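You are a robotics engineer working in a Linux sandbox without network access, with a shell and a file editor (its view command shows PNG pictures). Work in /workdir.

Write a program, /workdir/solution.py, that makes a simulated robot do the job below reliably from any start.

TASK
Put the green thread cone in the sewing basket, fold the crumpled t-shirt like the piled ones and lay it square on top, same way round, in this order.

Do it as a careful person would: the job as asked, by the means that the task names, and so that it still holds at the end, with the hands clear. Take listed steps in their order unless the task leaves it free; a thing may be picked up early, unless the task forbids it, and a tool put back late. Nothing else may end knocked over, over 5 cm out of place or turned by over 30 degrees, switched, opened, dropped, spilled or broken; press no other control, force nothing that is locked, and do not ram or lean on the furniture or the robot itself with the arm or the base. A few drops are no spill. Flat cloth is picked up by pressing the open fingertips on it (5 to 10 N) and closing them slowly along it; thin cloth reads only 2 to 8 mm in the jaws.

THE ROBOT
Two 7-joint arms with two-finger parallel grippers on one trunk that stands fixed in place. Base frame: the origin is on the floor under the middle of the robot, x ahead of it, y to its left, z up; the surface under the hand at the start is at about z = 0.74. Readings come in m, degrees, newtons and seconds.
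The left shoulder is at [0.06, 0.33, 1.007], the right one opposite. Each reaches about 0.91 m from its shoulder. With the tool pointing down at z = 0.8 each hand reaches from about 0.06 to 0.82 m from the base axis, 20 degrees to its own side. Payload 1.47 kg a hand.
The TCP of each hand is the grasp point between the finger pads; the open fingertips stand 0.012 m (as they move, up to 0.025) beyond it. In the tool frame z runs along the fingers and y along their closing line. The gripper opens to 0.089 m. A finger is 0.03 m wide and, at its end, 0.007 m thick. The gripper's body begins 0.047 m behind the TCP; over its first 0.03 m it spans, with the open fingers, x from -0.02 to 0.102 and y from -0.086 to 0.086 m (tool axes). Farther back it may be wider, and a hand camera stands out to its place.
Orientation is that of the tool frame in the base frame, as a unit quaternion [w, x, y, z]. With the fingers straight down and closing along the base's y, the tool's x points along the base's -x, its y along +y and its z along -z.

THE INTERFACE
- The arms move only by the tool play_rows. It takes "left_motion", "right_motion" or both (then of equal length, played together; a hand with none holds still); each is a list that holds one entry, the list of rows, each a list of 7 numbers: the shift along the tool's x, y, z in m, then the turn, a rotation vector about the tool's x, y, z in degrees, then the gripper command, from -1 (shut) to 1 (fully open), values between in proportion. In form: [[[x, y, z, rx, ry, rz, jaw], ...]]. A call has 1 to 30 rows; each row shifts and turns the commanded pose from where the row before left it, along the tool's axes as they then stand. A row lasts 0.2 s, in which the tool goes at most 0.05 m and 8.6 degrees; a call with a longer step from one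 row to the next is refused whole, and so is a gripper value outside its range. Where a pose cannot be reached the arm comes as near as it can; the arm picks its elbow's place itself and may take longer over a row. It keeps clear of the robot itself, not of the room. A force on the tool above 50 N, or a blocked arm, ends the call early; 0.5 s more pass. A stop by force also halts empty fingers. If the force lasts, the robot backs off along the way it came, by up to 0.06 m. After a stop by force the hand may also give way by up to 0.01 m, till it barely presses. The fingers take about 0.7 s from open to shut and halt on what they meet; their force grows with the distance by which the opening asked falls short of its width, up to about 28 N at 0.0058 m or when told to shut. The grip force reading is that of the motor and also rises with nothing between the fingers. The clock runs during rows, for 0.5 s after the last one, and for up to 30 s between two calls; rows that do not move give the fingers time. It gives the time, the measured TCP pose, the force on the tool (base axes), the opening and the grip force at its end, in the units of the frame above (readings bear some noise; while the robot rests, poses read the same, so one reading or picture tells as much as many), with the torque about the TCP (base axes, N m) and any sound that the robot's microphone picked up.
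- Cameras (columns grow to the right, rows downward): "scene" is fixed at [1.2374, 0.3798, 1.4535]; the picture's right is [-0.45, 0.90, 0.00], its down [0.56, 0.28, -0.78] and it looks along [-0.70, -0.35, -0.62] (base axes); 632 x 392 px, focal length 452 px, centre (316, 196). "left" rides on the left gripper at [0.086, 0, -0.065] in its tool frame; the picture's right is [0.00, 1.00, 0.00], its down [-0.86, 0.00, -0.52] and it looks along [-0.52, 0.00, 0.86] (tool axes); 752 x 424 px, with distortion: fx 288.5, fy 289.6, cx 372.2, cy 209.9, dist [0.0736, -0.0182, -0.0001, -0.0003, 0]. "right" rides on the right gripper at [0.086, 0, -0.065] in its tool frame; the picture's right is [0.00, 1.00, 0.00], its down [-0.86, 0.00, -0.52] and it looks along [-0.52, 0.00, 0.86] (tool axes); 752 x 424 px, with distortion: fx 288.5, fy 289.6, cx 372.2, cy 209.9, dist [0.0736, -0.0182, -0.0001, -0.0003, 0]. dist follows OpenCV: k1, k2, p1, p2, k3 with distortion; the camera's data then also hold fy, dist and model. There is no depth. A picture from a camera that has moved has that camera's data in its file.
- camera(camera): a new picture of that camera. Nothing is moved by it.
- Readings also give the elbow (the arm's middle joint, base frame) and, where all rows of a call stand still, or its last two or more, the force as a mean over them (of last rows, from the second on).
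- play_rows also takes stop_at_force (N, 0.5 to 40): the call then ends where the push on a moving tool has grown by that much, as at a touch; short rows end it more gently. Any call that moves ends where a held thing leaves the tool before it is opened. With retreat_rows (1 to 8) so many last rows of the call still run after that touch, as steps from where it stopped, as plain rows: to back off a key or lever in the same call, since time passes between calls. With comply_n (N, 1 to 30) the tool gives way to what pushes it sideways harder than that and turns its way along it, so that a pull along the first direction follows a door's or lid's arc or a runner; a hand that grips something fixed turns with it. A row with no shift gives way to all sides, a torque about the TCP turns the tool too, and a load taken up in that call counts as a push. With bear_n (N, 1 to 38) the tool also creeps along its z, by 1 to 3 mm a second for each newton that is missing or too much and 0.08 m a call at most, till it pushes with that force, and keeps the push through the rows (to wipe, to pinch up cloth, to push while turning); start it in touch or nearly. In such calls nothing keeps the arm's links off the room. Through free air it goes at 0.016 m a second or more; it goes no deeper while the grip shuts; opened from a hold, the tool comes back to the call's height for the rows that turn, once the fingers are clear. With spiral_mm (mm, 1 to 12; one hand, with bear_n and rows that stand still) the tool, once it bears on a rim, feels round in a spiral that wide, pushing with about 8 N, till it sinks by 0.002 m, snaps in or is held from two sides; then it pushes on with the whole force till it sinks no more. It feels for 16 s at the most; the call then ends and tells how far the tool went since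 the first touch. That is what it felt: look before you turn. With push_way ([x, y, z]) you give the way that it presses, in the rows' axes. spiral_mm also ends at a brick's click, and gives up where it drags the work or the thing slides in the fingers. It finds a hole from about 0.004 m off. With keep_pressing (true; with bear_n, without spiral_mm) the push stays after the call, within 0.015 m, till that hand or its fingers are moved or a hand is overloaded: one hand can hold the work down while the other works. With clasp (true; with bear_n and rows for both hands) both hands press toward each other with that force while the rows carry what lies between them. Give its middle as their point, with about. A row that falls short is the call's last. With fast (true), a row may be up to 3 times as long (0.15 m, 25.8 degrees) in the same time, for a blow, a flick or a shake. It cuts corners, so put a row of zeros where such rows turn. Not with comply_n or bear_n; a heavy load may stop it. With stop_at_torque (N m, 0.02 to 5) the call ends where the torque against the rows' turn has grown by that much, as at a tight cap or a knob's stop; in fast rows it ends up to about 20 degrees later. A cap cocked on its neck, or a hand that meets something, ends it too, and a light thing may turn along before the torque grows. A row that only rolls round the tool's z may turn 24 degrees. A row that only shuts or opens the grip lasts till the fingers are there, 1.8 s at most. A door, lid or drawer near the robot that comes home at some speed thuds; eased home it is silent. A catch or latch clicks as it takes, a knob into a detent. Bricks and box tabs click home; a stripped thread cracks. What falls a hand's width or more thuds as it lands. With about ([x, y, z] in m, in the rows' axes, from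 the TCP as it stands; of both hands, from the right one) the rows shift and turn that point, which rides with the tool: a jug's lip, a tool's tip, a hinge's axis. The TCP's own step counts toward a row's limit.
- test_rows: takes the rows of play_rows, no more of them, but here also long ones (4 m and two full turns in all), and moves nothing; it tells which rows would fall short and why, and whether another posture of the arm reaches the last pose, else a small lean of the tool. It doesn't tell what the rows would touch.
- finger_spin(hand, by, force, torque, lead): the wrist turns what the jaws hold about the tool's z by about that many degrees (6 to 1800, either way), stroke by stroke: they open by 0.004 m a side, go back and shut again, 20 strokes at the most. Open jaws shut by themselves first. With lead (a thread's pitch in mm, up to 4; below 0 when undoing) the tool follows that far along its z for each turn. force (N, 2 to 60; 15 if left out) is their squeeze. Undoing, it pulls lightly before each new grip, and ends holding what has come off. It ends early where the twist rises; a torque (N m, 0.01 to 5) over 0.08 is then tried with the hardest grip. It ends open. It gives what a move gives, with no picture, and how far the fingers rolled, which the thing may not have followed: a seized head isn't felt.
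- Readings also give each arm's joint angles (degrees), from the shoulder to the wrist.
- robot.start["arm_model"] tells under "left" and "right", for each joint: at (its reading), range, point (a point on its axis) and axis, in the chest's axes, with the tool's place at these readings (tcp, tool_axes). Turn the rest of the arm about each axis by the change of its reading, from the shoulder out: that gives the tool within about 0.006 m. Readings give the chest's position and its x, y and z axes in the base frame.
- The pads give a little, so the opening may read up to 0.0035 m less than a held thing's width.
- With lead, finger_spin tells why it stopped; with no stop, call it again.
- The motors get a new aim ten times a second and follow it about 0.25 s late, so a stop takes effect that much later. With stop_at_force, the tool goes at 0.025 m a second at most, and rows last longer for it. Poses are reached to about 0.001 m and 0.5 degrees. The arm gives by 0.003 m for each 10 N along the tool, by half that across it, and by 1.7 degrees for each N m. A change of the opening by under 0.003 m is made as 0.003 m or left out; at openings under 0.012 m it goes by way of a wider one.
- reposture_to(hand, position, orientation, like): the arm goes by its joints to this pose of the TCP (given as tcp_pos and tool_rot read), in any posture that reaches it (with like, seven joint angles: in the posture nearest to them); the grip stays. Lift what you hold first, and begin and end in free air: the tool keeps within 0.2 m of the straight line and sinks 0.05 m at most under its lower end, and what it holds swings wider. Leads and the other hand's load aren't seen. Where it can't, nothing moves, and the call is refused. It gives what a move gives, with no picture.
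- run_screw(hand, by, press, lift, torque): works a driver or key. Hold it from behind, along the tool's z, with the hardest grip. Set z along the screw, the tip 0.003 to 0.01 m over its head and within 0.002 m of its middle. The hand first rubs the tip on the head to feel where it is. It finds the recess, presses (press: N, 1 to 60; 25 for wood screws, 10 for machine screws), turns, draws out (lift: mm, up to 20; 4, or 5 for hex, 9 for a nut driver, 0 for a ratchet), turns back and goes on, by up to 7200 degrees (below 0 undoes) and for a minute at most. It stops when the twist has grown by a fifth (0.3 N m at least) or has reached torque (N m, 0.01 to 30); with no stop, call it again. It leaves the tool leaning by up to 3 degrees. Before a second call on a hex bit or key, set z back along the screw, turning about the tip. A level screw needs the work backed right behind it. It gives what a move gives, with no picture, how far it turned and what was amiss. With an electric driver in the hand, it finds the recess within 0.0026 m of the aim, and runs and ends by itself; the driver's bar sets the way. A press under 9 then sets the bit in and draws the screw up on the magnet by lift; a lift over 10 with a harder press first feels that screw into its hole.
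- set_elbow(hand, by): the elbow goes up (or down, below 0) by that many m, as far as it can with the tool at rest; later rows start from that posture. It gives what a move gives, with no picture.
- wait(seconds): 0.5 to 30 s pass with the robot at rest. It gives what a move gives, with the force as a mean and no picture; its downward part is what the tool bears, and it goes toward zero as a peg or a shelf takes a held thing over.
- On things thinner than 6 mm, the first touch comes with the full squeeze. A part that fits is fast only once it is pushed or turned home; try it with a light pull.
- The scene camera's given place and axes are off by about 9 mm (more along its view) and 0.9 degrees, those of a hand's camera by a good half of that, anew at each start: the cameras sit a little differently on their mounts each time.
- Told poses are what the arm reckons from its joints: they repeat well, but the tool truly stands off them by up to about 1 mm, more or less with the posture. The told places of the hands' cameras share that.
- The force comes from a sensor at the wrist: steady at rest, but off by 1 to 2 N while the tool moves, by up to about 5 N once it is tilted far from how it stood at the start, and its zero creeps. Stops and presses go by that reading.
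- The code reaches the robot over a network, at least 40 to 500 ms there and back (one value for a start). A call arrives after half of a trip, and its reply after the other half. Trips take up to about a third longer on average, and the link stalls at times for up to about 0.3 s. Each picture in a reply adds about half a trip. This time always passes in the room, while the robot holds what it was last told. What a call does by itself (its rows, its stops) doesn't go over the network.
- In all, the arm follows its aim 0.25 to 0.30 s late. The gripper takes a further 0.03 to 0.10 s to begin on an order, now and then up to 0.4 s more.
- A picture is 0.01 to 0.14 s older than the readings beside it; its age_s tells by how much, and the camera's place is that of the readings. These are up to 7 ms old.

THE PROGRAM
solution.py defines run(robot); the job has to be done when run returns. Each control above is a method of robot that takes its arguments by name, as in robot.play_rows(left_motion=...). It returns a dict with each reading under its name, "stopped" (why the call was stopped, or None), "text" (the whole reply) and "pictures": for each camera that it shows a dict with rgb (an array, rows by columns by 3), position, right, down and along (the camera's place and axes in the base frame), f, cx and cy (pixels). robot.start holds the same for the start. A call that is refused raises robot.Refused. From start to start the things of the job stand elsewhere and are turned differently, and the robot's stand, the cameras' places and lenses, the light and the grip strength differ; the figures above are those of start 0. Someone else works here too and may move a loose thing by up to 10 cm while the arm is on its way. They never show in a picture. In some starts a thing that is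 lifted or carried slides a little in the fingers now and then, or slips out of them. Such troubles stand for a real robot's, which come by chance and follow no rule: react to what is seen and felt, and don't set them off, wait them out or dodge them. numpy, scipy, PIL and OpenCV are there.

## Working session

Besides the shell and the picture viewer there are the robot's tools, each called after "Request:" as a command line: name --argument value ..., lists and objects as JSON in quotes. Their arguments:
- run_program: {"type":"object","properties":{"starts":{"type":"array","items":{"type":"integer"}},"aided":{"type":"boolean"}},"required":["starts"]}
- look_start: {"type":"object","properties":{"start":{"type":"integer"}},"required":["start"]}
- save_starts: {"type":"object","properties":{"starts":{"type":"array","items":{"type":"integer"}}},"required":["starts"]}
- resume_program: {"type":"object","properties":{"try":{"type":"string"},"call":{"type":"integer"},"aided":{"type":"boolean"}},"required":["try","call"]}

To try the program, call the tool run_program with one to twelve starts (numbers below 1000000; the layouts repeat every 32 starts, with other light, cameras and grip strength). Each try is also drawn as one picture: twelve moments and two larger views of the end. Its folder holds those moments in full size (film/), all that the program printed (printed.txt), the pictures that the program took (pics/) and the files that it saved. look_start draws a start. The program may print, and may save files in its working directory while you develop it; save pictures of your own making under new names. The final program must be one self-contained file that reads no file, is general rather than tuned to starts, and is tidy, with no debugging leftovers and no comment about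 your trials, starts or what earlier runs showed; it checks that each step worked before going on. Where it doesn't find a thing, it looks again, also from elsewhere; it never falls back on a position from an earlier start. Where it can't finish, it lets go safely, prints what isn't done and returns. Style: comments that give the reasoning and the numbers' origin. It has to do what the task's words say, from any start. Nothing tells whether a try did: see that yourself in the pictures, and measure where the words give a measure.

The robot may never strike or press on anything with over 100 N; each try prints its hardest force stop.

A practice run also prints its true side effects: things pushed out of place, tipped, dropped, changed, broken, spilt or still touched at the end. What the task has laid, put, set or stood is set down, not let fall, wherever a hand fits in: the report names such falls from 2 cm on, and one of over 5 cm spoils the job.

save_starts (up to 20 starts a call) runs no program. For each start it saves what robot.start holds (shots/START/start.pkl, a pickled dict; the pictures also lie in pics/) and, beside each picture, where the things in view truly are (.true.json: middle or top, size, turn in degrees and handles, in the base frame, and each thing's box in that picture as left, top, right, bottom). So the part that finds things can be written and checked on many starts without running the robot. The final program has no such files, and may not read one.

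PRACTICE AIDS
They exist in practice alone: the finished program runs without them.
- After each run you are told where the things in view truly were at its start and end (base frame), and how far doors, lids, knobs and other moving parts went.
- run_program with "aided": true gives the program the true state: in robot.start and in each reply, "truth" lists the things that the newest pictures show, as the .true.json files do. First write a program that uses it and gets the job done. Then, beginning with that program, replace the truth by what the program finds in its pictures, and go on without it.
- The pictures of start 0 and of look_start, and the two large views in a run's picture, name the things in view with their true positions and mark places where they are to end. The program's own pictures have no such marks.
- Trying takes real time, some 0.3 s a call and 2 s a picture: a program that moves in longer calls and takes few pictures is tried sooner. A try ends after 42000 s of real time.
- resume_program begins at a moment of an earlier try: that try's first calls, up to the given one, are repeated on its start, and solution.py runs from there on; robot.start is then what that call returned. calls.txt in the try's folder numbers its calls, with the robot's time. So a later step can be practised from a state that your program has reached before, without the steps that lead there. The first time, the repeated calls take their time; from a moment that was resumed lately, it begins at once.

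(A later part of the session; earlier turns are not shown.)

```bash
cd /workdir; cat src/a_core.py src/d_bench.py
```

```text
"""Put the thread cone in the basket, then spread, fold and pile the t-shirt."""
import itertools

import cv2
import numpy as np
from scipy.ndimage import gaussian_filter1d
from scipy.optimize import least_squares
from scipy.spatial import cKDTree
from scipy.spatial.transform import Rotation

HANDS = ("left", "right")
SIDE = {"left": 1.0, "right": -1.0}
OTHER = {"left": "right", "right": "left"}
SHOULDER = {h: np.array([0.06, 0.33 * SIDE[h], 1.007]) for h in HANDS}
OPEN = 0.089          # widest opening of the jaws
TIP = 0.025           # fingertips beyond the TCP at openings under about 0.05 m
# The arm, from robot.start["arm_model"]: the wrist centre lies 0.247 m behind
# the TCP and 0.076 m to the side of the tool's axis. Stretched out it is
# 0.649 m from the shoulder, folded up 0.14 m; a margin is kept at both ends.
WRIST_BACK, WRIST_SIDE, SPAN_MIN, SPAN_MAX = 0.247, 0.076, 0.21, 0.625
UPPER_ARM, FOREARM = 0.298, 0.351


class Trouble(Exception):
    """A step did not work out; the caller may look again and retry."""


# ------------------------------------------------------------------ geometry

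def unit(v):
    v = np.asarray(v, float)
    return v / max(np.linalg.norm(v), 1e-9)


def perp(v):
    """v turned a quarter turn to the left."""
    return np.array([-v[1], v[0]])


def heading(v):
    return np.degrees(np.arctan2(v[1], v[0]))


def direction(degrees):
    return np.array([np.cos(np.radians(degrees)), np.sin(np.radians(degrees))])


def dist(a, b):
    return float(np.linalg.norm(np.subtract(a, b)))


def wrap(degrees):
    return (degrees + 180.0) % 360.0 - 180.0


# A pose is seven numbers: the point between the fingertips (x, y, z), the lean
# of the fingers from straight down toward +x and +y and the yaw (degrees), and
# the opening. At yaw 180 the jaws close along y and the camera is on the far
# side; that is also the middle of the last joint's range.
XY, Z, LEAN, YAW, GAP = slice(0, 2), 2, slice(3, 5), 5, 6


def pose(xy, z, yaw, lean=(0.0, 0.0), gap=0.0):
    return np.array([xy[0], xy[1], z, lean[0], lean[1], yaw, gap], float)


def changed(s, xy=None, z=None, yaw=None, lean=None, gap=None):
    s = s.copy()
    for part, value in ((XY, xy), (Z, z), (YAW, yaw), (LEAN, lean), (GAP, gap)):
        if value is not None:
            s[part] = value
    return s


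def tilt(lean):
    return cv2.Rodrigues(np.radians([lean[1], -lean[0], 0.0]))[0]


def axes(s):
    """The tool's axes as columns."""
    c, n = direction(s[YAW])
    return tilt(s[LEAN]) @ np.array([[-c, -n, 0.0], [-n, c, 0.0], [0.0, 0.0, -1.0]])


def tcp(s):
    return s[:3] - TIP * axes(s)[:, 2]


def backed(s, by):
    """The pose drawn back along the fingers."""
    s = s.copy()
    s[:3] -= by * axes(s)[:, 2]
    return s


def azimuth(hand, s):
    """The way that the arm points, seen from above."""
    return heading((backed(s, WRIST_BACK)[:3] - SHOULDER[hand])[:2])


def span(hand, s):
    """Distance from the shoulder to the wrist centre."""
    along = axes(s)[:, 2]
    w = s[:3] - (TIP + WRIST_BACK) * along - SHOULDER[hand]
    ahead = w @ along
    return float(np.hypot(ahead, np.linalg.norm(w - ahead * along) - WRIST_SIDE))


def reachable(hand, s):
    return SPAN_MIN <= span(hand, s) <= SPAN_MAX


def within_reach(hand, s):
    """The pose, its fingers leant away from (or toward) the shoulder as far as the reach asks, or as far as helps."""
    out = unit(s[XY] - SHOULDER[hand][:2])
    sign = 1.0 if span(hand, s) > SPAN_MAX else -1.0
    for extra in np.arange(0.0, 80.0, 2.0):
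        t = changed(s, lean=s[LEAN] + sign * extra * out)
        if reachable(hand, t):
            break
    return t


def far_out(hand, xy, z):
    """Whether a hand would have to lean by more than 70 degrees to get to a place."""
    return span(hand, pose(xy, z, 180.0, 70 * unit(xy - SHOULDER[hand][:2]))) > SPAN_MAX - 0.005


def yaw_strain(hand, s):
    """Roughly the last joint's angle; it ends at 175 degrees either way."""
    return abs(s[YAW] - 180.0 - azimuth(hand, s))


def yaws_closing_along(hand, xy, way):
    """The yaws, nearest to the middle of the range first, at which the jaws close along way."""
    middle = 180.0 + heading(np.asarray(xy) - SHOULDER[hand][:2])
    first = middle + wrap(2 * (heading(way) - 90.0 - middle)) / 2
    second = first + (180.0 if first < middle else -180.0)
    return [yaw for yaw in (first, second) if abs(yaw - middle) < 155.0]


def finger_drop(s):
    """How far the lowest corner of a finger (0.03 m wide, 0.007 m thick) is under the pose's point."""
    R = axes(s)
    return 0.015 * abs(R[2, 0]) + (s[GAP] / 2 + 0.007) * abs(R[2, 1])


def hand_points(s):
    """Corners of the fingertips, then of the knuckles, the gripper's body and its camera, from the data sheet."""
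    outer, half = s[GAP] / 2 + 0.007, 0.05 + s[GAP] * 0.4
    corners = [(x, y, TIP) for x in (-0.012, 0.012) for y in (-outer, outer)]
    corners += [(x, y, -0.02) for x in (-0.015, 0.015) for y in (-outer - 0.014, outer + 0.014)]
    corners += [(x, y, -0.047) for x in (-0.02, 0.03) for y in (-half, 0.0, half)]
    corners += [(x, y, z) for x in (0.065, 0.102) for y in (-0.022, 0.022) for z in (-0.047, -0.085)]
    return tcp(s) + np.array(corners) @ axes(s).T


# The hand as a chain of balls in the tool's axes: x, y, z and radius.
HAND_BALLS = np.array([(0, 0, 0.01, 0.022), (0, 0, -0.03, 0.03), (0, 0.04, -0.07, 0.032), (0, -0.04, -0.07, 0.032),
                       (0.085, 0, -0.068, 0.03), (0.06, 0, -0.12, 0.025), (0, 0, -0.12, 0.055),
                       (0, 0, -0.18, 0.055), (0, 0, -0.25, 0.06)])


def arm_balls(hand, s):
    """Middles and radii of balls that cover hand and forearm, with the elbow up."""
    R, point = axes(s), tcp(s)
    wrist = point - WRIST_BACK * R[:, 2]
    back = SHOULDER[hand] - wrist
    wrist = wrist + WRIST_SIDE * unit(back - (back @ R[:, 2]) * R[:, 2])
    out, length = unit(wrist - SHOULDER[hand]), np.clip(dist(wrist, SHOULDER[hand]), 0.1, 0.645)
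    ahead = (UPPER_ARM ** 2 - FOREARM ** 2 + length ** 2) / (2 * length)
    rise = np.sqrt(max(UPPER_ARM ** 2 - ahead ** 2, 0.0))
    elbow = SHOULDER[hand] + ahead * out + rise * unit((0, 0, 1) - out[2] * out)
    middles = np.vstack([point + HAND_BALLS[:, :3] @ R.T, np.linspace(wrist, elbow, 6)])
    return middles, np.r_[HAND_BALLS[:, 3], [0.06] * 6]


def gap_between(a, b):
    """Free space between two sets of balls."""
    return float((np.linalg.norm(a[0][:, None] - b[0][None], axis=2) - a[1][:, None] - b[1][None]).min())


# -------------------------------------------------------------------- motion

class Arms:
    """Moves the hands through poses and keeps track of what was commanded."""

    def __init__(self, robot):
        self.robot = robot
        self.reading = robot.start
        self.at = {}
        for hand in HANDS:
            self.at[hand] = self.measured(hand, self.width(hand) if self.width(hand) > 0.012 else 0.0)

    def width(self, hand):
        return self.reading[hand + "_gripper_width"]

    def force(self, hand):
        return np.array(self.reading[hand + "_force"], float)

    def holds(self, hand):
        """Empty jaws read 0.0000 m when shut, the thinnest hold of cloth 0.0015 m."""
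        return self.at[hand][GAP] == 0.0 and self.width(hand) > 0.0006

    def measured(self, hand, gap):
        w, x, y, z = self.reading[hand + "_tool_rot"]
        R = Rotation.from_quat([x, y, z, w]).as_matrix()
        along = R[:, 2]
        lean = unit(along[:2]) * np.degrees(np.arctan2(np.hypot(*along[:2]), -along[2]))
        tip = np.array(self.reading[hand + "_tcp_pos"]) + TIP * along
        s = pose(tip, tip[2], heading(-(tilt(lean).T @ R)[:2, 0]), lean, gap)
        # Of the yaws that differ by whole turns, the last joint tells the true one.
        near = 180.0 + azimuth(hand, s) + SIDE[hand] * self.reading[hand + "_joint angles"][6]
        s[YAW] = near + wrap(s[YAW] - near)
        return s

    def picture(self, camera):
        return self.robot.camera(camera=camera)["pictures"][camera]

    def steps(self, paths, step, turn):
        """Poses for each row; both hands pass their waypoints together."""
        rows = {h: [self.at[h]] for h in paths}
        for goals in zip(*paths.values()):
            moves = {h: goal - rows[h][-1] for h, goal in zip(paths, goals)}
            count = 1
            for move in moves.values():
                angle = np.hypot(np.linalg.norm(move[LEAN]), move[YAW]) + 0.3 * np.linalg.norm(move[LEAN])
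                length = np.linalg.norm(move[:3]) + TIP * np.radians(np.linalg.norm(move[LEAN]))
                count = max(count, int(np.ceil(max(length / step, angle / turn) - 1e-6)))
            for hand, move in moves.items():
                first = rows[hand][-1]
                rows[hand] += [first + move * k / count for k in range(1, count + 1)]
        return rows

    @staticmethod
    def encode(poses):
        rows = []
        for a, b in zip(poses, poses[1:]):
            R = axes(a)
            spin = np.degrees(Rotation.from_matrix(R.T @ axes(b)).as_rotvec())
            jaw = np.clip(2 * b[GAP] / OPEN - 1, -1, 1)
            rows.append([float(v) for v in (*(R.T @ (tcp(b) - tcp(a))), *spin, jaw)])
        return [rows]

    def apart(self, **paths):
        """The least free space between the arms on these paths."""
        rows = self.steps(paths, 0.04, 20.0)
        count = len(next(iter(rows.values())))
        left, right = (rows.get(h, [self.at[h]] * count)[1:] for h in HANDS)
        return min(gap_between(arm_balls("left", a), arm_balls("right", b)) for a, b in zip(left, right))

    def feasible(self, **paths):
        """Whether the arms stay apart on these paths and the robot finds no fault with them."""
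        if self.apart(**paths) < 0.005:
            return False
        rows = self.steps(paths, 0.12, 30.0)
        try:
            reply = self.robot.test_rows(**{h + "_motion": self.encode(r[:31]) for h, r in rows.items()})
        except self.robot.Refused:
            return False
        return "short" not in reply["text"]

    def move(self, step=0.045, turn=8.0, touch=None, **paths):
        """Play the paths. With touch (N) a contact ends the move, and True is returned."""
        rows = self.steps(paths, step, turn)
        count = len(next(iter(rows.values()))) - 1
        options = {"stop_at_force": touch} if touch else {}
        for first in range(0, count, 30):
            part = {h: r[first:first + 31] for h, r in rows.items()}
            self.reading = self.robot.play_rows(**{h + "_motion": self.encode(r) for h, r in part.items()}, **options)
            stopped = self.reading["stopped"]
            short = "out of reach" in self.reading["text"]
            for hand, poses in part.items():
                gap = poses[-1][GAP]
                if stopped or short:
                    gap = min(poses, key=lambda s: dist(tcp(s), self.reading[hand + "_tcp_pos"]))[GAP]
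                self.at[hand] = self.measured(hand, gap) if stopped or short else poses[-1]
            if stopped and touch and "as much as was asked" in stopped:
                return True
            if stopped:
                raise Trouble(stopped)
            if short and any(dist(self.at[h][:3], p[-1][:3]) > 0.008 for h, p in part.items()):
                raise Trouble("an arm fell short of its goal")
        return False

    def untwist(self, hand):
        """With the upper arm upright, joints 1 and 3 drift against each other, and in time run into their ends."""
        if abs(self.reading[hand + "_joint angles"][2]) > 18:
            self.reset(hand, self.at[hand])

    def reset(self, hand, s):
        """Go to a pose by the joints, into the plain posture: elbow up, wrist untwisted."""
        x, y, z, w = Rotation.from_matrix(axes(s)).as_quat()
        like = [-SIDE[hand] * azimuth(hand, s), -10.0, 0.0, 115.0, 0.0, 70.0,
                SIDE[hand] * (s[YAW] - 180.0 - azimuth(hand, s))]
        try:
            self.reading = self.robot.reposture_to(hand=hand, position=[float(v) for v in tcp(s)],
                                                   orientation=[float(v) for v in (w, x, y, z)],
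                                                   like=[float(v) for v in like])
        except self.robot.Refused as refusal:
            raise Trouble(str(refusal))
        gap = self.at[hand][GAP]
        self.at[hand] = self.measured(hand, gap) if self.reading["stopped"] else changed(s, gap=gap)


# ------------------------------------------------------------- the workplace

BASKET_HEIGHT, CONE_HEIGHT = 0.05, 0.086      # as the cameras measure them
# The ray, in the tool's axes, through the middle of that part of a hand camera's
# picture which the open fingers leave free (rows 0 to 268), and the camera's place.
FREE_RAY, CAMERA = unit((-0.325, 0.0, 0.98)), np.array([0.086, 0.0, -0.065])


def nearer_hand(xy):
    return "left" if xy[1] > 0.1 else "right"


class Pile:
    """The folded shirts. Their frame lies in the middle, and points to the collar."""

    def __init__(self, frame, length, width, dot):
        self.frame, self.length, self.width, self.dot = frame, length, width, dot
        self.centre, self.outline = frame.origin, rectangle(frame.origin, frame.up, length, width)

    def moved(self, frame):
        return Pile(frame, self.length, self.width, frame.place(self.frame.local(self.dot)))


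class Bench:
    """Knows where things are, and moves the hands among them."""

    def __init__(self, robot):
        self.arms = Arms(robot)
        self.fix = {hand: np.zeros(6) for hand in HANDS}
        self.table = 0.74                     # until a hand has felt it
        self.pile_level = self.table + 0.035  # of the pile's print, until the camera has measured it
        self.pile = self.basket = None
        self.edge = 0.3
        self.centre = np.array([0.55, 0.0])   # of the free room between basket and pile

    @property
    def pile_top(self):
        """The pile's rounded edges and its collar stand a little higher than its print."""
        return self.pile_level + 0.008

    # ---- moving

    def obstacles(self):
        """Outlines with the height of their tops."""
        found = [(self.pile.outline, self.pile_top)] if self.pile else []
        if self.basket is not None:
            found += [(self.basket, self.table + BASKET_HEIGHT),
                      (rectangle(middle(self.basket), direction(0), 0.07, 0.07), self.table + CONE_HEIGHT + 0.01)]
        return found

    def clear(self, s):
        """Whether the hand keeps off table, pile and basket in this pose."""
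        points = hand_points(s)
        if points[8:, 2].min() < self.table + 0.02:
            return False
        for outline, top in self.obstacles():
            for i, p in enumerate(points):
                # Fingertips may press on a top; the rest of the hand stays over it. Outlines are good to 0.008 m.
                if p[2] < top + (-0.005 if i < 4 else 0.002) and depth_in(outline, p) > -0.008:
< truncated lines 365-405 >
...  arms = self.arms
        if "left" in goals and arms.reading["left_joint angles"][0] > 40 and azimuth("left", goals["left"]) > -20:
            # Drawn straight back from across the table, the left arm would put its elbow out, where a wall may be.
            arms.move(left=[self.raised("left", arms.at["left"], 0.2)])
            arms.reset("left", self.rest("left"))
        for attempt in range(2):
            for paths in self.routes(goals):
                if arms.feasible(**paths):
                    arms.move(**paths)
                    for hand, goal in goals.items():
                        if goal[Z] > self.table + 0.22:
                            arms.untwist(hand)
                    return
            if attempt == 0:
                # Long moves can wind an arm up; it is unwound at its resting place.
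                arms.move(**{h: [self.raised(h, arms.at[h])] for h in goals})
                for hand in HANDS:
                    if not arms.holds(hand):
                        arms.reset(hand, self.rest(hand))
        raise Trouble("no way for the %s hand" % " and the ".join(goals))

    def grips(self, hand, xy, way, gap, z=None, slack=45):
        """Poses that pinch at xy, closing along way or up to slack degrees off it, each with a cost; the best first.

        The hand leans only about its closing line, so that both fingertips touch."""
        found = []
        for twist in range(-slack, slack + 1, 15):
            for yaw in yaws_closing_along(hand, xy, direction(heading(way) + twist)):
                for lean in (-20, -10, 0, 10, 20, 30, 40):
                    camera = -direction(yaw)
                    s = pose(xy + camera * 0.012 * np.clip(lean / 20, -1, 1), 0.0, yaw, lean * camera, gap)
                    s[Z] = (self.table if z is None else z) + 0.001 + 0.8 * finger_drop(s)
                    cost = abs(twist) + 0.8 * abs(lean) + 0.15 * yaw_strain(hand, s) - 8 * SIDE[hand] * camera[1]
                    if reachable(hand, s) and yaw_strain(hand, s) < 150:
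                        found.append((cost, s))
        return [(cost, s) for cost, s in sorted(found, key=lambda option: option[0]) if self.clear(s)]

    def edge_grips(self, hand, xy, inward, gap, slack):
        """Grips on an edge, as cost and [open pose, shut pose].

        The inner finger stays where it presses, and the outer one sweeps the edge up to it."""
        found = []
        for cost, grip in self.grips(hand, xy, inward, gap, slack=slack):
            closing = axes(grip)[:2, 1]
            opened = changed(grip, xy=grip[XY] - closing * np.sign(closing @ inward) * (gap / 2 - 0.002))
            if self.clear(opened):
                found.append((cost, [opened, changed(grip, gap=0.0)]))
        return found

    def pair(self, xy, height, half, yaws, lean, angle=0.0):
        """Poses for both hands, either side of a place. Close together, they lean apart to make room."""
        across = direction(angle + 90)
        found = {}
        for hand in HANDS:
            out = SIDE[hand] * across
            s = within_reach(hand, pose(xy + half * out, self.table + height, yaws[hand] + angle,
                                        lean * direction(angle) - (10 if half < 0.13 else 3) * out))
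            plain = 180.0 + azimuth(hand, s)
            s[YAW] = np.clip(s[YAW], plain - 140, plain + 140)
            while not self.clear(s):
                s[Z] += 0.005
            found[hand] = s
        return found

    def through(self, *stations, **options):
        """Move both hands through pairs of poses."""
        return self.arms.move(**{hand: [poses[hand] for poses in stations] for hand in HANDS}, **options)

    def best_pair(self, options):
        """Of each hand's paths, listed with their costs, the cheapest two that leave the arms room; or None."""
        left, right = ([(cost, path, [arm_balls(hand, s) for s in path]) for cost, path in options[hand][:50]]
                       for hand in HANDS)
        for a, b in sorted(itertools.product(left, right), key=lambda pair: pair[0][0] + pair[1][0]):
            if all(gap_between(*balls) > 0.022 for balls in zip(a[2], b[2])):
                return a[0] + b[0], {"left": a[1], "right": b[1]}
        return None

    def press(self, **goals):
        """Lower hands the last bit on to the cloth; one that meets a thick layer stays on top of it."""
        arms = self.arms
        while goals and arms.move(touch=12.0, **{h: [s] for h, s in goals.items()}):
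            del goals[max(goals, key=lambda h: arms.force(h)[2])]

    def pinch(self, grips, ends=None):
        """Press the open fingertips on the cloth and shut them; with ends, the hands slide there as they shut.

        Returns whether they all got hold."""
        arms = self.arms
        self.go(**{h: changed(s, z=s[Z] + 0.02) for h, s in grips.items()})
        self.press(**grips)
        paths = {}
        for hand in grips:
            s = arms.at[hand]
            shift = ends[hand][XY] - grips[hand][XY] if ends else np.zeros(2)
            paths[hand] = [changed(s, xy=s[XY] + shift * k, gap=s[GAP] * (1 - k)) for k in (0.25, 0.5, 0.75, 1, 1)]
        arms.move(**{h: path if ends else path[-1:] for h, path in paths.items()})
        return all(arms.holds(hand) for hand in grips)

    def pinch_edge(self, paths):
        """Pinch with both hands by the first two poses of their paths. After a miss they let go, and False is returned."""
        if self.pinch({h: path[0] for h, path in paths.items()}, {h: path[1] for h, path in paths.items()}):
            return True
        self.release(*HANDS)
        return False

    def release(self, *hands, gap=0.03):
        """Open a little and draw the fingers straight out of the cloth."""
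        paths = {}
        for hand in hands:
            s = changed(self.arms.at[hand], gap=gap)
            out = within_reach(hand, backed(s, 0.05))
            paths[hand] = [s, out, within_reach(hand, changed(out, z=out[Z] + 0.06))]
        self.arms.move(step=0.03, **paths)

    def let_go(self):
        """After a mishap: put down what the hands hold, and take them to their resting places."""
        arms = self.arms
        for hand in HANDS:
            try:
                if arms.holds(hand):
                    s = arms.at[hand]
                    xy = np.clip(s[XY], self.centre - (0.1, 0.1), self.centre + (0.02, 0.1))
                    if s[Z] > self.table + 0.06:
                        arms.move(**{hand: [within_reach(hand, changed(s, xy=xy, z=self.table + 0.13, lean=(0, 0)))]})
                        arms.move(touch=5.0, **{hand: [changed(arms.at[hand], z=self.table + 0.02)]})
                s = changed(arms.at[hand], gap=max(arms.width(hand) + 0.02, 0.03))
                s[GAP] = min(s[GAP], OPEN)
                arms.move(**{hand: [s, s, within_reach(hand, changed(s, z=max(s[Z], self.table + 0.15)))]})
                arms.reset(hand, self.rest(hand))
            except (Trouble, arms.robot.Refused):
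                continue

    # ---- looking

    def view(self, hand):
        return View(self.arms.picture(hand), self.fix[hand])

    def look_pose(self, hand, xy, distance):
        """A pose that has a place in the middle of the camera's free view, as near straight down as the arm reaches."""
        out = unit(xy - SHOULDER[hand][:2])
        for extra in (0, 4, -4, 8, -8, 12, -12, 16, -16, 20, -20, 25, -25, 30, -30, 40):
            s = pose((0, 0), 0, 180.0, np.array([18.0, 0.0]) + extra * out, OPEN)
            s[:3] = np.r_[xy, self.table] - axes(s) @ (distance * FREE_RAY + CAMERA - (0, 0, TIP))
            if SPAN_MIN + 0.05 < span(hand, s) < SPAN_MAX - 0.02:
                return s
        raise Trouble("the %s camera can't be brought over a place" % hand)

    def look(self, hand, xy, distance=0.6):
        goal = self.look_pose(hand, np.asarray(xy), distance)
        if self.arms.holds(OTHER[hand]):
            self.go(**{hand: goal})
        else:
            self.go_alone(hand, goal)
        return self.view(hand)

    def see_basket(self, view):
        """Update the basket's outline, if the picture shows all of it: its rim is a full rectangle."""
        for outline in patches(view.map(self.table + BASKET_HEIGHT), BLUE, 0.012):
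            centre, way, length, width = box_around(outline)
            if 0.16 < length < 0.24 and 0.12 < width < 0.2 and view.shows(outline, self.table + BASKET_HEIGHT):
                self.basket = rectangle(centre, way, length, width)
                return True
        return False

    def see_pile(self, view):
        """Update the pile: a yellow rectangle with the print's red dot in its middle and green words under that."""
        rgb = view.map(self.pile_level)
        for outline in patches(rgb, YELLOW, 0.03):
            centre, way, length, width = box_around(outline)
            dot = mark_on(rgb, outline, RED, 15)
            if (dot is not None and dist(dot, centre) < 0.04 and length < 0.3
                    and area(outline) > 0.82 * length * width and view.shows(outline, self.pile_level)):
                words = words_on(rgb, outline)
                if abs(way @ unit(dot - words)) < 0.7:
                    way, length, width = perp(way), width, length
                self.pile = Pile(Frame(centre, heading(way * np.sign(way @ (dot - words)))), length, width, dot)
                return True
        return False

    def cloth_in(self, view, height=0.005):
        """The largest piece of yellow on the table that is not the pile, or None."""
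        z = self.table + height
        rgb = view.map(z)
        rgb[:max(0, int(to_cell((self.edge - 0.06, 0))[1]))] = 0
        corners = [np.r_[p, level] for p in self.pile.outline for level in (self.table, self.pile_top)]
        hidden = cv2.convexHull(view.places(view.pixels(corners), z).astype(np.float32))[:, 0]
        rgb[morph(filled(hidden), cv2.MORPH_DILATE, 0.004)] = 0
        near = [o for o in patches(rgb, YELLOW, 0.004) if dist(middle(o), self.centre) < 0.45]
        return Cloth(near[0], mark_on(rgb, near[0], RED, 15)) if near else None

    def look_at_cloth(self, xy=None, distance=0.64, height=0.005):
        """Look at the shirt; again, and from farther off, if a part of it is out of the picture."""
        xy = self.centre if xy is None else xy
        for attempt in range(3):
            view = self.look("right", xy, min(distance + 0.05 * attempt, 0.72))
            cloth = self.cloth_in(view, height)
            if cloth and (attempt == 2 or view.shows(cloth.outline, self.table + height)):
                return cloth
            xy = (cloth.outline.min(0) + cloth.outline.max(0)) / 2 if cloth else self.centre - (0.1 * attempt, 0.1)
        raise Trouble("the shirt is not to be seen")

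    def look_at_packet(self, frame):
        """The folded shirt as a band from its crease on, which is about where a frame is."""
        # Its rounded edges stand about 0.012 m over the table.
        packet = Band(self.look_at_cloth(frame.place((0.11, 0)), 0.45, 0.012), frame)
        if max(abs(packet.length - self.pile.length), abs(packet.width - self.pile.width)) > 0.032 or packet.bulge > 0.018:
            raise Trouble("the folded shirt is out of shape")
        return packet

    # ---- getting to know the place

    def survey(self):
        """Find basket, pile and the table's near edge, and the free room between them."""
        arms = self.arms
        for hand in HANDS:
            arms.reset(hand, pose((0.45, 0.26 * SIDE[hand] - 0.04), self.table + 0.46, 180.0, (22, 0)))
        for hand, see, y in (("left", self.see_basket, 0.38), ("right", self.see_pile, -0.4)):
            for place in ((0.55, y), (0.7, y), (0.4, y), (0.55, y / 2), (0.55, 1.4 * y)):
                self.go(**{hand: self.look_pose(hand, np.array(place), 0.68)})
                if see(self.view(hand)):
                    break
            else:
                raise Trouble("the %s is not to be seen" % ("basket" if hand == "left" else "pile"))
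        self.centre[1] = (self.basket[:, 1].min() + self.pile.outline[:, 1].max()) / 2
        self.calibrate()
        view = self.look("right", (0.45, self.centre[1]), 0.64)
        self.edge = near_edge(view.map(self.table), (0.55, self.centre[1]))
        self.centre[0] = self.hem_line() + LENGTH / 2

    def hem_line(self):
        """The x where the flat shirt begins: on the table, and not so near that the arms are cramped."""
        return max(self.edge + 0.02, 0.34)

    def folding_place(self):
        """Where the flat shirt is to lie: clear of pile and basket, and as near the middle as that allows.

        Each side is folded by both hands, so each arm has to reach across to the other's hem corner. Before
        that, both have to hold the hem over the collar's place; high up they reach 0.87 m from the shoulder."""
        def cost(frame):
            inside = max(depth_in(outline, p) for outline, _ in self.obstacles() for p in frame.place(Fit.points[::3]))
            stretch = max(dist(frame.place((LENGTH, SIDE[h] * HEM[1])), SHOULDER[h][:2]) for h in HANDS)
            return (6 * max(0.0, inside + 0.045) + abs(frame.origin[1]) + 0.3 * abs(frame.place(FLOWER)[1])
                    + 0.003 * abs(frame.angle) + 3 * max(0.0, stretch - 0.87))

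        return min((Frame((max(self.edge + 0.02 + HEM[1] * abs(direction(angle)[1]), self.hem_line()), y), angle)
                    for angle in range(-20, 21, 5) for y in self.centre[1] + np.arange(-0.15, 0.151, 0.01)), key=cost)

    def calibrate(self):
        """Find how the right camera sits on its mount, and the pile's height, from views of the pile's red dot."""
        dot = np.r_[self.pile.dot, self.pile_level]
        facing = 180.0 + heading(dot[:2] - SHOULDER["right"][:2])
        seen = []
        for turn, height, aside in ((0, 0.36, 0.12), (-80, 0.34, 0.0), (-80, 0.13, 0.0), (0, 0.13, 0.0),
                                    (80, 0.13, 0.0), (80, 0.34, 0.0), (0, 0.36, -0.12)):
            s = pose(dot[:2] + aside * direction(facing - 90), dot[2] + height, facing + turn, gap=OPEN)
            self.go(right=within_reach("right", s))
            view = View(self.arms.picture("right"))
            pixel = view.spot(RED, dot, 0.04)
            if pixel is not None:
                seen.append((view, pixel))

        def misses(x):
            for view, _ in seen:
                view.mount(x[:6])
            # In units of the errors to expect: half a pixel; 5 mm and 0.01 rad on the mount; 0.02 m for the dot.
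            return np.r_[np.ravel([view.pixels(x[6:]) - pixel for view, pixel in seen]) / 0.5,
                         x[:3] / 0.005, x[3:6] / 0.01, (x[6:] - dot) / 0.02]

        if len(seen) >= 4:
            x = least_squares(misses, np.r_[np.zeros(6), dot], loss="soft_l1", x_scale=0.01).x
            self.fix["right"], self.pile_level = x[:6], x[8]
        self.see_pile(self.look("right", self.pile.centre, 0.45))
```

```bash
cd /workdir; cat src/g_fold.py src/h_stack.py
```

```text
# ------------------------------------------------------------------- folding

ROLL, STROKE, SHORT = 0.006, 0.02, 0.022


class Folder:
    """Folds the flat shirt, face down: both sides in, then the hem up toward the shoulders."""

    def __init__(self, bench, fit):
        self.bench, self.arms, self.fit = bench, bench.arms, fit
        self.half = bench.pile.width / 2 + 0.003

    def arcs(self, hand, start, goal, crease, inward, height, pull=0.0):
        """Paths, with their costs, that pinch an edge at start and carry it over a crease to the goal."""
        bench, options = self.bench, []
        before, after = (crease - start) @ inward, (goal - crease) @ inward
        aside = (goal - start) - ((goal - start) @ inward) * inward
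        for cost, (opened, shut) in bench.edge_grips(hand, start, inward, 0.04, 30):
            drawn = changed(shut, xy=shut[XY] - pull * inward, z=shut[Z] + 0.004)
            for lean in (25, 0):
                # On the way up the flap is at its full length, which draws out any pleat. The arc is a little
                # flat, so that the shirt is not dragged; leaning over with it, the fingers lay the edge flatter.
                path = [drawn] + [changed(shut, xy=drawn[XY] + min(1.0, 3 * k) * aside
                                          + inward * (before - after * np.cos(np.pi * k)),
                                          z=shut[Z] + 0.85 * after * np.sin(np.pi * k) + height * k,
                                          lean=shut[LEAN] - lean * k * inward) for k in np.linspace(0, 1, 7)[1:]]
                # Let go, the pinched edge stands up; the finger behind it strokes it down.
                path += [changed(path[-1], gap=0.02), changed(path[-1], xy=path[-1][XY] + STROKE * inward, gap=0.02)]
                path = [within_reach(hand, s) for s in path]
                if all(reachable(hand, s) and yaw_strain(hand, s) < 135 and bench.clear(s) for s in path):
                    options.append((cost + 25 - lean, [opened, shut] + path))
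        return sorted(options, key=lambda option: option[0])

    def fold(self, plans):
        """Make a fold with both hands, by the cheapest of the plans. Returns False if they didn't get hold."""
        bench, arms = self.bench, self.arms
        plans = [plan for plan in map(bench.best_pair, plans) if plan]
        if not plans:
            raise Trouble("an edge of the shirt is out of reach")
        paths = min(plans, key=lambda plan: plan[0])[1]
        if not bench.pinch_edge(paths):
            return False
        arms.move(step=0.022, **{h: path[2:-2] for h, path in paths.items()})
        if not all(arms.holds(hand) for hand in HANDS):
            raise Trouble("the shirt slipped out of a hand")
        arms.move(step=0.01, **{h: [path[-2], path[-2], path[-1]] for h, path in paths.items()})
        bench.release(*HANDS)
        return True

    def look(self):
        self.fit = Fit(self.bench.look_at_cloth(self.fit.frame.place((LENGTH / 2, 0)), 0.6), self.fit.frame)

    def fold_side(self, side, half, bite):
        """Fold one side in, by its hem corner and its sleeve, at a crease so far from the middle."""
        frame, hem, tip = self.fit.frame, self.fit.hem_corner(side), self.fit.outermost(side)
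        if hem is None:
            raise Trouble("a side of the shirt is in disorder")
        inward, crease = -side * frame.left, frame.place((0, side * half))

        def over(hand, start, height, gathered=0.0):
            goal = start + (2 * (crease - start) @ inward + gathered - ROLL) * inward
            return self.arcs(hand, start, goal, crease, inward, height)

        def sleeve(hand):
            # Close beside pile or basket there is no room for a finger outside the tip; it is then taken farther in.
            return sorted(((cost + 1500 * more, path) for more in (0.0, 0.015, 0.03)
                           for cost, path in over(hand, tip.xy + (bite + more) * tip.inward, 0.024)),
                          key=lambda option: option[0])

        # The last pinch has left the hem's corner gathered; in the fold it comes out to its full width again.
        up, across = frame.local(hem.xy) * (1, side)
        corner = (frame.place((up + 0.018, side * (across - bite))), 0.011, HEM[1] - across)
        return self.fold([{hand: sleeve(hand), OTHER[hand]: over(OTHER[hand], *corner)} for hand in HANDS])

    def fold_across(self, strip, bite):
        """Fold the hem up. Returns the frame of what is left, from the crease on; None if the hands got no hold."""
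        frame, crease = strip.frame, (strip.length - SHORT) / 2
        # Far out the hands would lie too flat, so the shirt is first drawn nearer, its hem over the table's edge if need be.
        farthest = max(dist(frame.place((2 * crease, SIDE[h] * 0.06)), SHOULDER[h][:2]) for h in HANDS)
        pull = np.clip(farthest - 0.7, 0.0, min(0.13, frame.origin[0] - 0.27))
        across = strip.width / 2 - 0.026
        if self.fold([{h: self.arcs(h, frame.place((bite, SIDE[h] * across)), frame.place((2 * crease - bite, SIDE[h] * across)),
                                    frame.place((crease, 0)), frame.up, 0.024, pull) for h in HANDS}]):
            return Frame(frame.place((crease - pull, 0)), frame.angle)
        return None

    def run(self):
        """Returns the folded shirt as a band."""
        bench, half, bites = self.bench, self.half, (0.022, 0.028, 0.034)
        for side in (1, -1):
            for bite in bites:
                folded = self.fold_side(side, half, bite)
                self.look()
                if folded:
                    break
            edge = self.fit.side_edge(side, 0.02, 0.36)
            if len(edge) < 40 or np.percentile(abs(edge - half), 90) > 0.022:
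                raise Trouble("a side fold did not come out straight")
            # What the first crease is off is partly made up for by the second.
            half = self.half - np.clip(np.median(edge) - bench.pile.width / 2, -0.006, 0.006)
        for bite in bites:
            strip = Band(self.fit.cloth, self.fit.frame)
            if abs(strip.width - bench.pile.width) > 0.018 or strip.bulge > 0.015:
                raise Trouble("the side folds are not square")
            frame = self.fold_across(strip, bite)
            if frame:
                return bench.look_at_packet(frame)
            self.look()
        raise Trouble("the hands got no hold of the hem")


# -------------------------------------------------------------------- piling

BITE, SLANT, FROM_END, LAYERS, THICK, ONWARD = 0.028, 25.0, 0.048, 0.005, 0.003, 0.0


def swung(frame, shift, turn, share=1.0):
    """A frame part of the way along the circular arc that shifts and turns it by so much."""
    half = np.radians(turn) / 2
    length = np.sin(share * half) / np.sin(half) if abs(turn) > 0.1 else share
    return Frame(frame.origin + length * Frame((0, 0), turn * (share - 1) / 2).turned(shift), frame.angle + share * turn)


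class Stacker:
    """Lays the folded shirt on the pile, face up.

    That takes both hands, for in one it hangs in pleats. Where the left arm does not reach the pile, the pile
    is slid nearer first and back to its place afterwards."""

    def __init__(self, bench):
        self.bench, self.arms = bench, bench.arms
        self.home = None                  # the pile's own place, while it is away from it

    def see_pile(self):
        bench = self.bench
        if not any(bench.see_pile(bench.look("right", bench.pile.centre, distance)) for distance in (0.45, 0.6, 0.7)):
            raise Trouble("the pile is not to be seen")

    # ---- sliding the pile

    def push_path(self, goal):
        """Hand poses that push the pile toward a frame, and the frame that they take it to.

        Two fingertips side by side steer it like a barrow, as long as the line of the push runs between them."""
        bench, pile = self.bench, self.bench.pile
        start, shift = pile.frame, goal.origin - pile.centre
        length = np.linalg.norm(shift)
        turn = np.clip(wrap(goal.angle - start.angle), -180 * length, 180 * length)
        way = heading(shift) - turn / 2 - start.angle
        for face in sorted((0, 90, 180, 270), key=lambda face: abs(wrap(way - face)))[:2]:
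            slant = np.clip(wrap(way - face), -25, 25)       # within the fingers' friction
            push = direction(start.angle + face + slant + turn / 2)
            push *= push @ shift
            depth = (pile.width if face % 180 else pile.length) / 2
            # To turn it, the push has to pass its middle by its radius of gyration (0.08 m) squared over the arc's radius.
            aside = -depth * np.tan(np.radians(slant)) - 0.08 ** 2 * np.radians(turn) / max(length, 0.01)

            def at(share, off, height):
                frame = swung(start, push, turn, share)
                frame = Frame(frame.origin, frame.angle + face)
                xy = frame.place((-depth - 0.016 - off, np.clip(aside, -0.04, 0.04)))
                plain = 180.0 + heading(pile.centre - SHOULDER["right"][:2])
                yaw = plain + wrap(start.angle + face - plain) + share * turn
                s = within_reach("right", pose(xy, bench.table + height, yaw, 15 * frame.up, 0.075))
                return changed(s, z=s[Z] + finger_drop(s) - 0.002)

            path = [at(0, 0.025, 0.1), at(0, 0.025, 0.0), *(at(k, 0, 0.0) for k in np.linspace(0, 1, 7)),
                    at(1, 0.02, 0.003), at(1, 0.03, 0.12)]
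            if (np.linalg.norm(push) > 0.01 and all(0.19 < span("right", s) < 0.635 and yaw_strain("right", s) < 155 for s in path)
                    and max(finger_drop(s) for s in path[1:-1]) < 0.022
                    and min(s[LEAN] @ direction(s[YAW]) for s in path[1:-1]) > 0):
                return path, swung(start, push, turn)
        return None, start

    def slide(self, goal):
        bench, arms = self.bench, self.arms
        path, end = self.push_path(goal)
        if path is None:
            raise Trouble("the pile can't be pushed that way")
        bench.go_alone("right", path[0])
        arms.move(step=0.02, right=[changed(path[1], z=path[1][Z] + 0.06)])
        if arms.move(touch=6.0, right=[path[1]]) and arms.at["right"][Z] > path[1][Z] + 0.012:
            raise Trouble("the fingers met something beside the pile")
        arms.move(step=0.012, turn=3.0, right=path[2:-2])
        bench.pile = bench.pile.moved(end)
        arms.move(step=0.025, right=path[-2:])

    def awkwardness(self, frame):
        """By how much the arms would have to stretch to a pile's far corners, with their fingers leaning inward."""
        return sum(4.0 * max(0.0, span(h, pose(frame.place((0.065, SIDE[h] * 0.065)), self.bench.pile_top, 180.0,
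                                               -SIDE[h] * 45 * frame.left)) - limit)
                   for h, limit in (("left", 0.62), ("right", 0.67)))

    def places(self):
        """Where the pile and, beside it, the folded shirt had best lie."""
        bench, pile, options = self.bench, self.bench.pile, []
        x = max(bench.edge + 0.14, 0.52)

        def beside(outline):
            """The y of an outline's points abreast of the shirt."""
            points = sampled(outline, 0.02)[0]
            return points[abs(points[:, 0] - x) < 0.16, 1]

        basket = beside(bench.basket).min(initial=0.4)
        for length, slant, bend in itertools.product(np.arange(0.0, 0.35, 0.02), range(-20, 21, 10), range(-150, 151, 50)):
            turn = bend * length
            frame = swung(pile.frame, length * direction(pile.frame.angle + 90 + slant + turn / 2), turn)
            outline = pile.moved(frame).outline
            # The shirt is 0.19 m wide, and the hands need 0.06 m on either side of it.
            low, high = beside(outline).max(initial=-0.4) + 0.155, basket - 0.155
            y = np.clip(0.0, low, high) if low < high else (low + high) / 2
            cost = (self.awkwardness(frame) + 0.06 * (length > 0) + 0.5 * length + 0.0007 * (abs(slant) + abs(turn))
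                    + 0.0007 * abs(frame.angle) + 4 * max(0.0, low - high) + 0.5 * abs(y))
            if length == 0 or outline[:, 0].min() > bench.edge + 0.01:
                options.append((cost, length, frame, np.array([x, y])))
        return next((frame, spot) for _, length, frame, spot in sorted(options, key=lambda option: option[0])
                    if length == 0 or self.push_path(frame)[0])

    def see_stack(self):
        """The picture of the pile with the shirt on it as a map, and their outline in that."""
        bench = self.bench
        rgb = bench.look("right", bench.pile.centre, 0.45).map(bench.pile_top + 0.012)
        found = patches(rgb, YELLOW, 0.02)
        if not found:
            raise Trouble("the pile is not to be seen")
        return rgb, min(found, key=lambda outline: dist(middle(outline), bench.pile.centre))

    def put_back(self):
        """Slide the pile back to where it was found."""
        bench = self.bench
        for _ in range(4):
            if self.home is None or (dist(bench.pile.centre, self.home.origin) < 0.022
                                     and abs(wrap(bench.pile.frame.angle - self.home.angle)) < 15):
                self.home = None
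                return
            # How the shirt lies on the pile is measured first; from it the pile's place is known afterwards.
            before = self.stack_frame()
            on_pile = bench.pile.frame.local(before.origin), before.angle - bench.pile.frame.angle
            self.slide(self.home)
            after = self.stack_frame()
            angle = after.angle - on_pile[1]
            bench.pile = bench.pile.moved(Frame(after.origin - Frame((0, 0), angle).turned(on_pile[0]), angle))
        raise Trouble("the pile is not back in its place")

    def stack_frame(self):
        centre, way, _, _ = box_around(self.see_stack()[1])
        angle = self.bench.pile.frame.angle
        return Frame(centre, angle + wrap(4 * (heading(way) - angle)) / 4)

    # ---- the shirt

    def spin(self, packet, spot):
        """Turn the folded shirt about on the table, under two fingertips, so that its crease faces away."""
        bench, arms = self.bench, self.arms
        # Both wrists have as much turn left as can be if it faces a point just ahead of the shoulders.
        goal = Frame(spot, heading(spot - (0.14, 0.0)))
        turn = wrap(goal.angle - packet.frame.angle) + 180.0
        centre = packet.frame.place((packet.length / 2 - 0.01, 0))
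        s = within_reach("right", pose(centre, bench.table + 0.07, 180.0, gap=OPEN))
        s[YAW] += azimuth("right", s) - turn / 2
        bench.go_alone("right", s)
        arms.move(right=[changed(s, z=bench.table + 0.025)])
        if not arms.move(touch=4.0, right=[changed(s, z=bench.table - 0.02)]):
            raise Trouble("the fingers did not meet the folded shirt")
        s = arms.at["right"]
        arms.move(turn=6.0, step=0.02, right=[changed(s, yaw=s[YAW] + turn, xy=goal.place((0.01, 0)), lean=(0, 0))])
        arms.move(right=[changed(arms.at["right"], z=bench.table + 0.1)])
        return Frame(goal.place((packet.length / 2, 0)), goal.angle + 180.0)

    def held(self, frame, along, height, half, roll, lean):
        """Poses for both hands on the shirt's corners, either side of a frame that points away from the robot.

        The fingers lean toward each other. Rolling from 0 to 180 degrees about them turns the shirt over."""
        return {h: within_reach(h, pose(frame.place((along, SIDE[h] * half)), height,
                                        frame.angle + 180.0 - SIDE[h] * (180.0 - roll), -SIDE[h] * lean * frame.left))
                for h in HANDS}

    def take(self, packet):
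        """Pinch both corners of the open end through all layers. Returns whether that worked.

        The inner finger pins them, and the hand tips so that the outer one stays on the table as it sweeps in."""
        bench, arms, paths = self.bench, self.arms, {}
        for hand in HANDS:
            yaw = wrap(packet.frame.angle + 180.0) + 180.0 - SIDE[hand] * (180.0 - SLANT)
            inward = -SIDE[hand] * direction(yaw + 90.0)
            pinned = packet.frame.place((packet.length - FROM_END, -SIDE[hand] * (packet.width / 2 - BITE)))
            paths[hand] = []
            for gap in (0.05, 0.042, 0.034, 0.026, 0.018, 0.012):
                lean = np.arcsin(LAYERS / (gap + 0.007))
                s = pose(pinned - inward * gap / 2 * np.cos(lean), bench.table + LAYERS - gap / 2 * np.sin(lean),
                         yaw, np.degrees(lean) * inward, gap)
                paths[hand].append(within_reach(hand, s))
        bench.go(**{h: changed(path[0], z=path[0][Z] + 0.045) for h, path in paths.items()})
        bench.press(**{h: path[0] for h, path in paths.items()})
        arms.move(step=0.003, **{h: path[1:] + [changed(path[-1], gap=0.0)] * 2 for h, path in paths.items()})
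        if min(arms.width(hand) for hand in HANDS) > THICK:
            return True
        bench.release(*HANDS)
        return False

    def lay(self, packet):
        """Lift the shirt till it hangs, crease down, and turn it over on to the pile, from the near end to the far one."""
        bench, arms, pile = self.bench, self.arms, self.bench.pile
        left, right = (arms.at[hand][XY] for hand in HANDS)
        here, half = Frame((left + right) / 2, heading(left - right) - 90.0), dist(left, right) / 2
        drop, top = packet.length - FROM_END, bench.pile_top
        crease, high = -packet.length / 2 + ONWARD, top + drop + 0.025
        bench.through(self.held(here, 0.01, bench.table + 0.06, half, 42, 15),
                      self.held(here, 0.05, bench.table + 0.14, half, 65, 35),
                      self.held(here, 0.1, high, half, 90, 55),
                      self.held(pile.frame, crease - 0.025, high, half, 105, 55), step=0.03)
        if not all(arms.holds(hand) for hand in HANDS):
            raise Trouble("the shirt slipped out of a hand")
        # The crease is drawn over the pile's near edge, which keeps the shirt taut.
        arc = [self.held(pile.frame, crease + drop * np.sin(np.radians(swing)),
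                         top + 0.016 + 0.84 * drop * np.cos(np.radians(swing)), half,
                         105 + swing * (75 - SLANT) / 90, 55 - swing / 9) for swing in (0, 25, 50, 70, 90)]
        bench.through(*arc, step=0.02)
        bench.release(*HANDS, gap=0.02)

    def lies_well(self):
        """The print is where the pile's was and the same way round, and no cloth is over 0.025 m beyond its edges."""
        pile = self.bench.pile
        rgb, outline = self.see_stack()
        dot = mark_on(rgb, outline, RED, 15)
        beyond = (abs(pile.frame.local(outline)) - (pile.length / 2, pile.width / 2)).max()
        return (dot is not None and dist(dot, pile.dot) < 0.03 and beyond < 0.025
                and unit(dot - words_on(rgb, outline)) @ pile.frame.up > 0.9)

    def run(self, packet):
        bench = self.bench
        self.see_pile()
        place, spot = self.places()
        frame = self.spin(packet, spot)
        if dist(place.origin, bench.pile.centre) > 0.01:
            self.home = bench.pile.frame
            self.slide(place)
        self.see_pile()
        for _ in range(3):
            packet = bench.look_at_packet(frame)
            if self.take(packet):
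                self.lay(packet)
                if not self.lies_well():
                    raise Trouble("the shirt does not lie square on the pile")
                return self.put_back()
        raise Trouble("the hands got no hold of the folded shirt")


def run(robot):
    bench = Bench(robot)
    try:
        bench.survey()
        ConeJob(bench).run()
        Stacker(bench).run(Folder(bench, Spreader(bench).run()).run())
    except Trouble as trouble:
        print("Not done:", trouble)
    bench.let_go()
```

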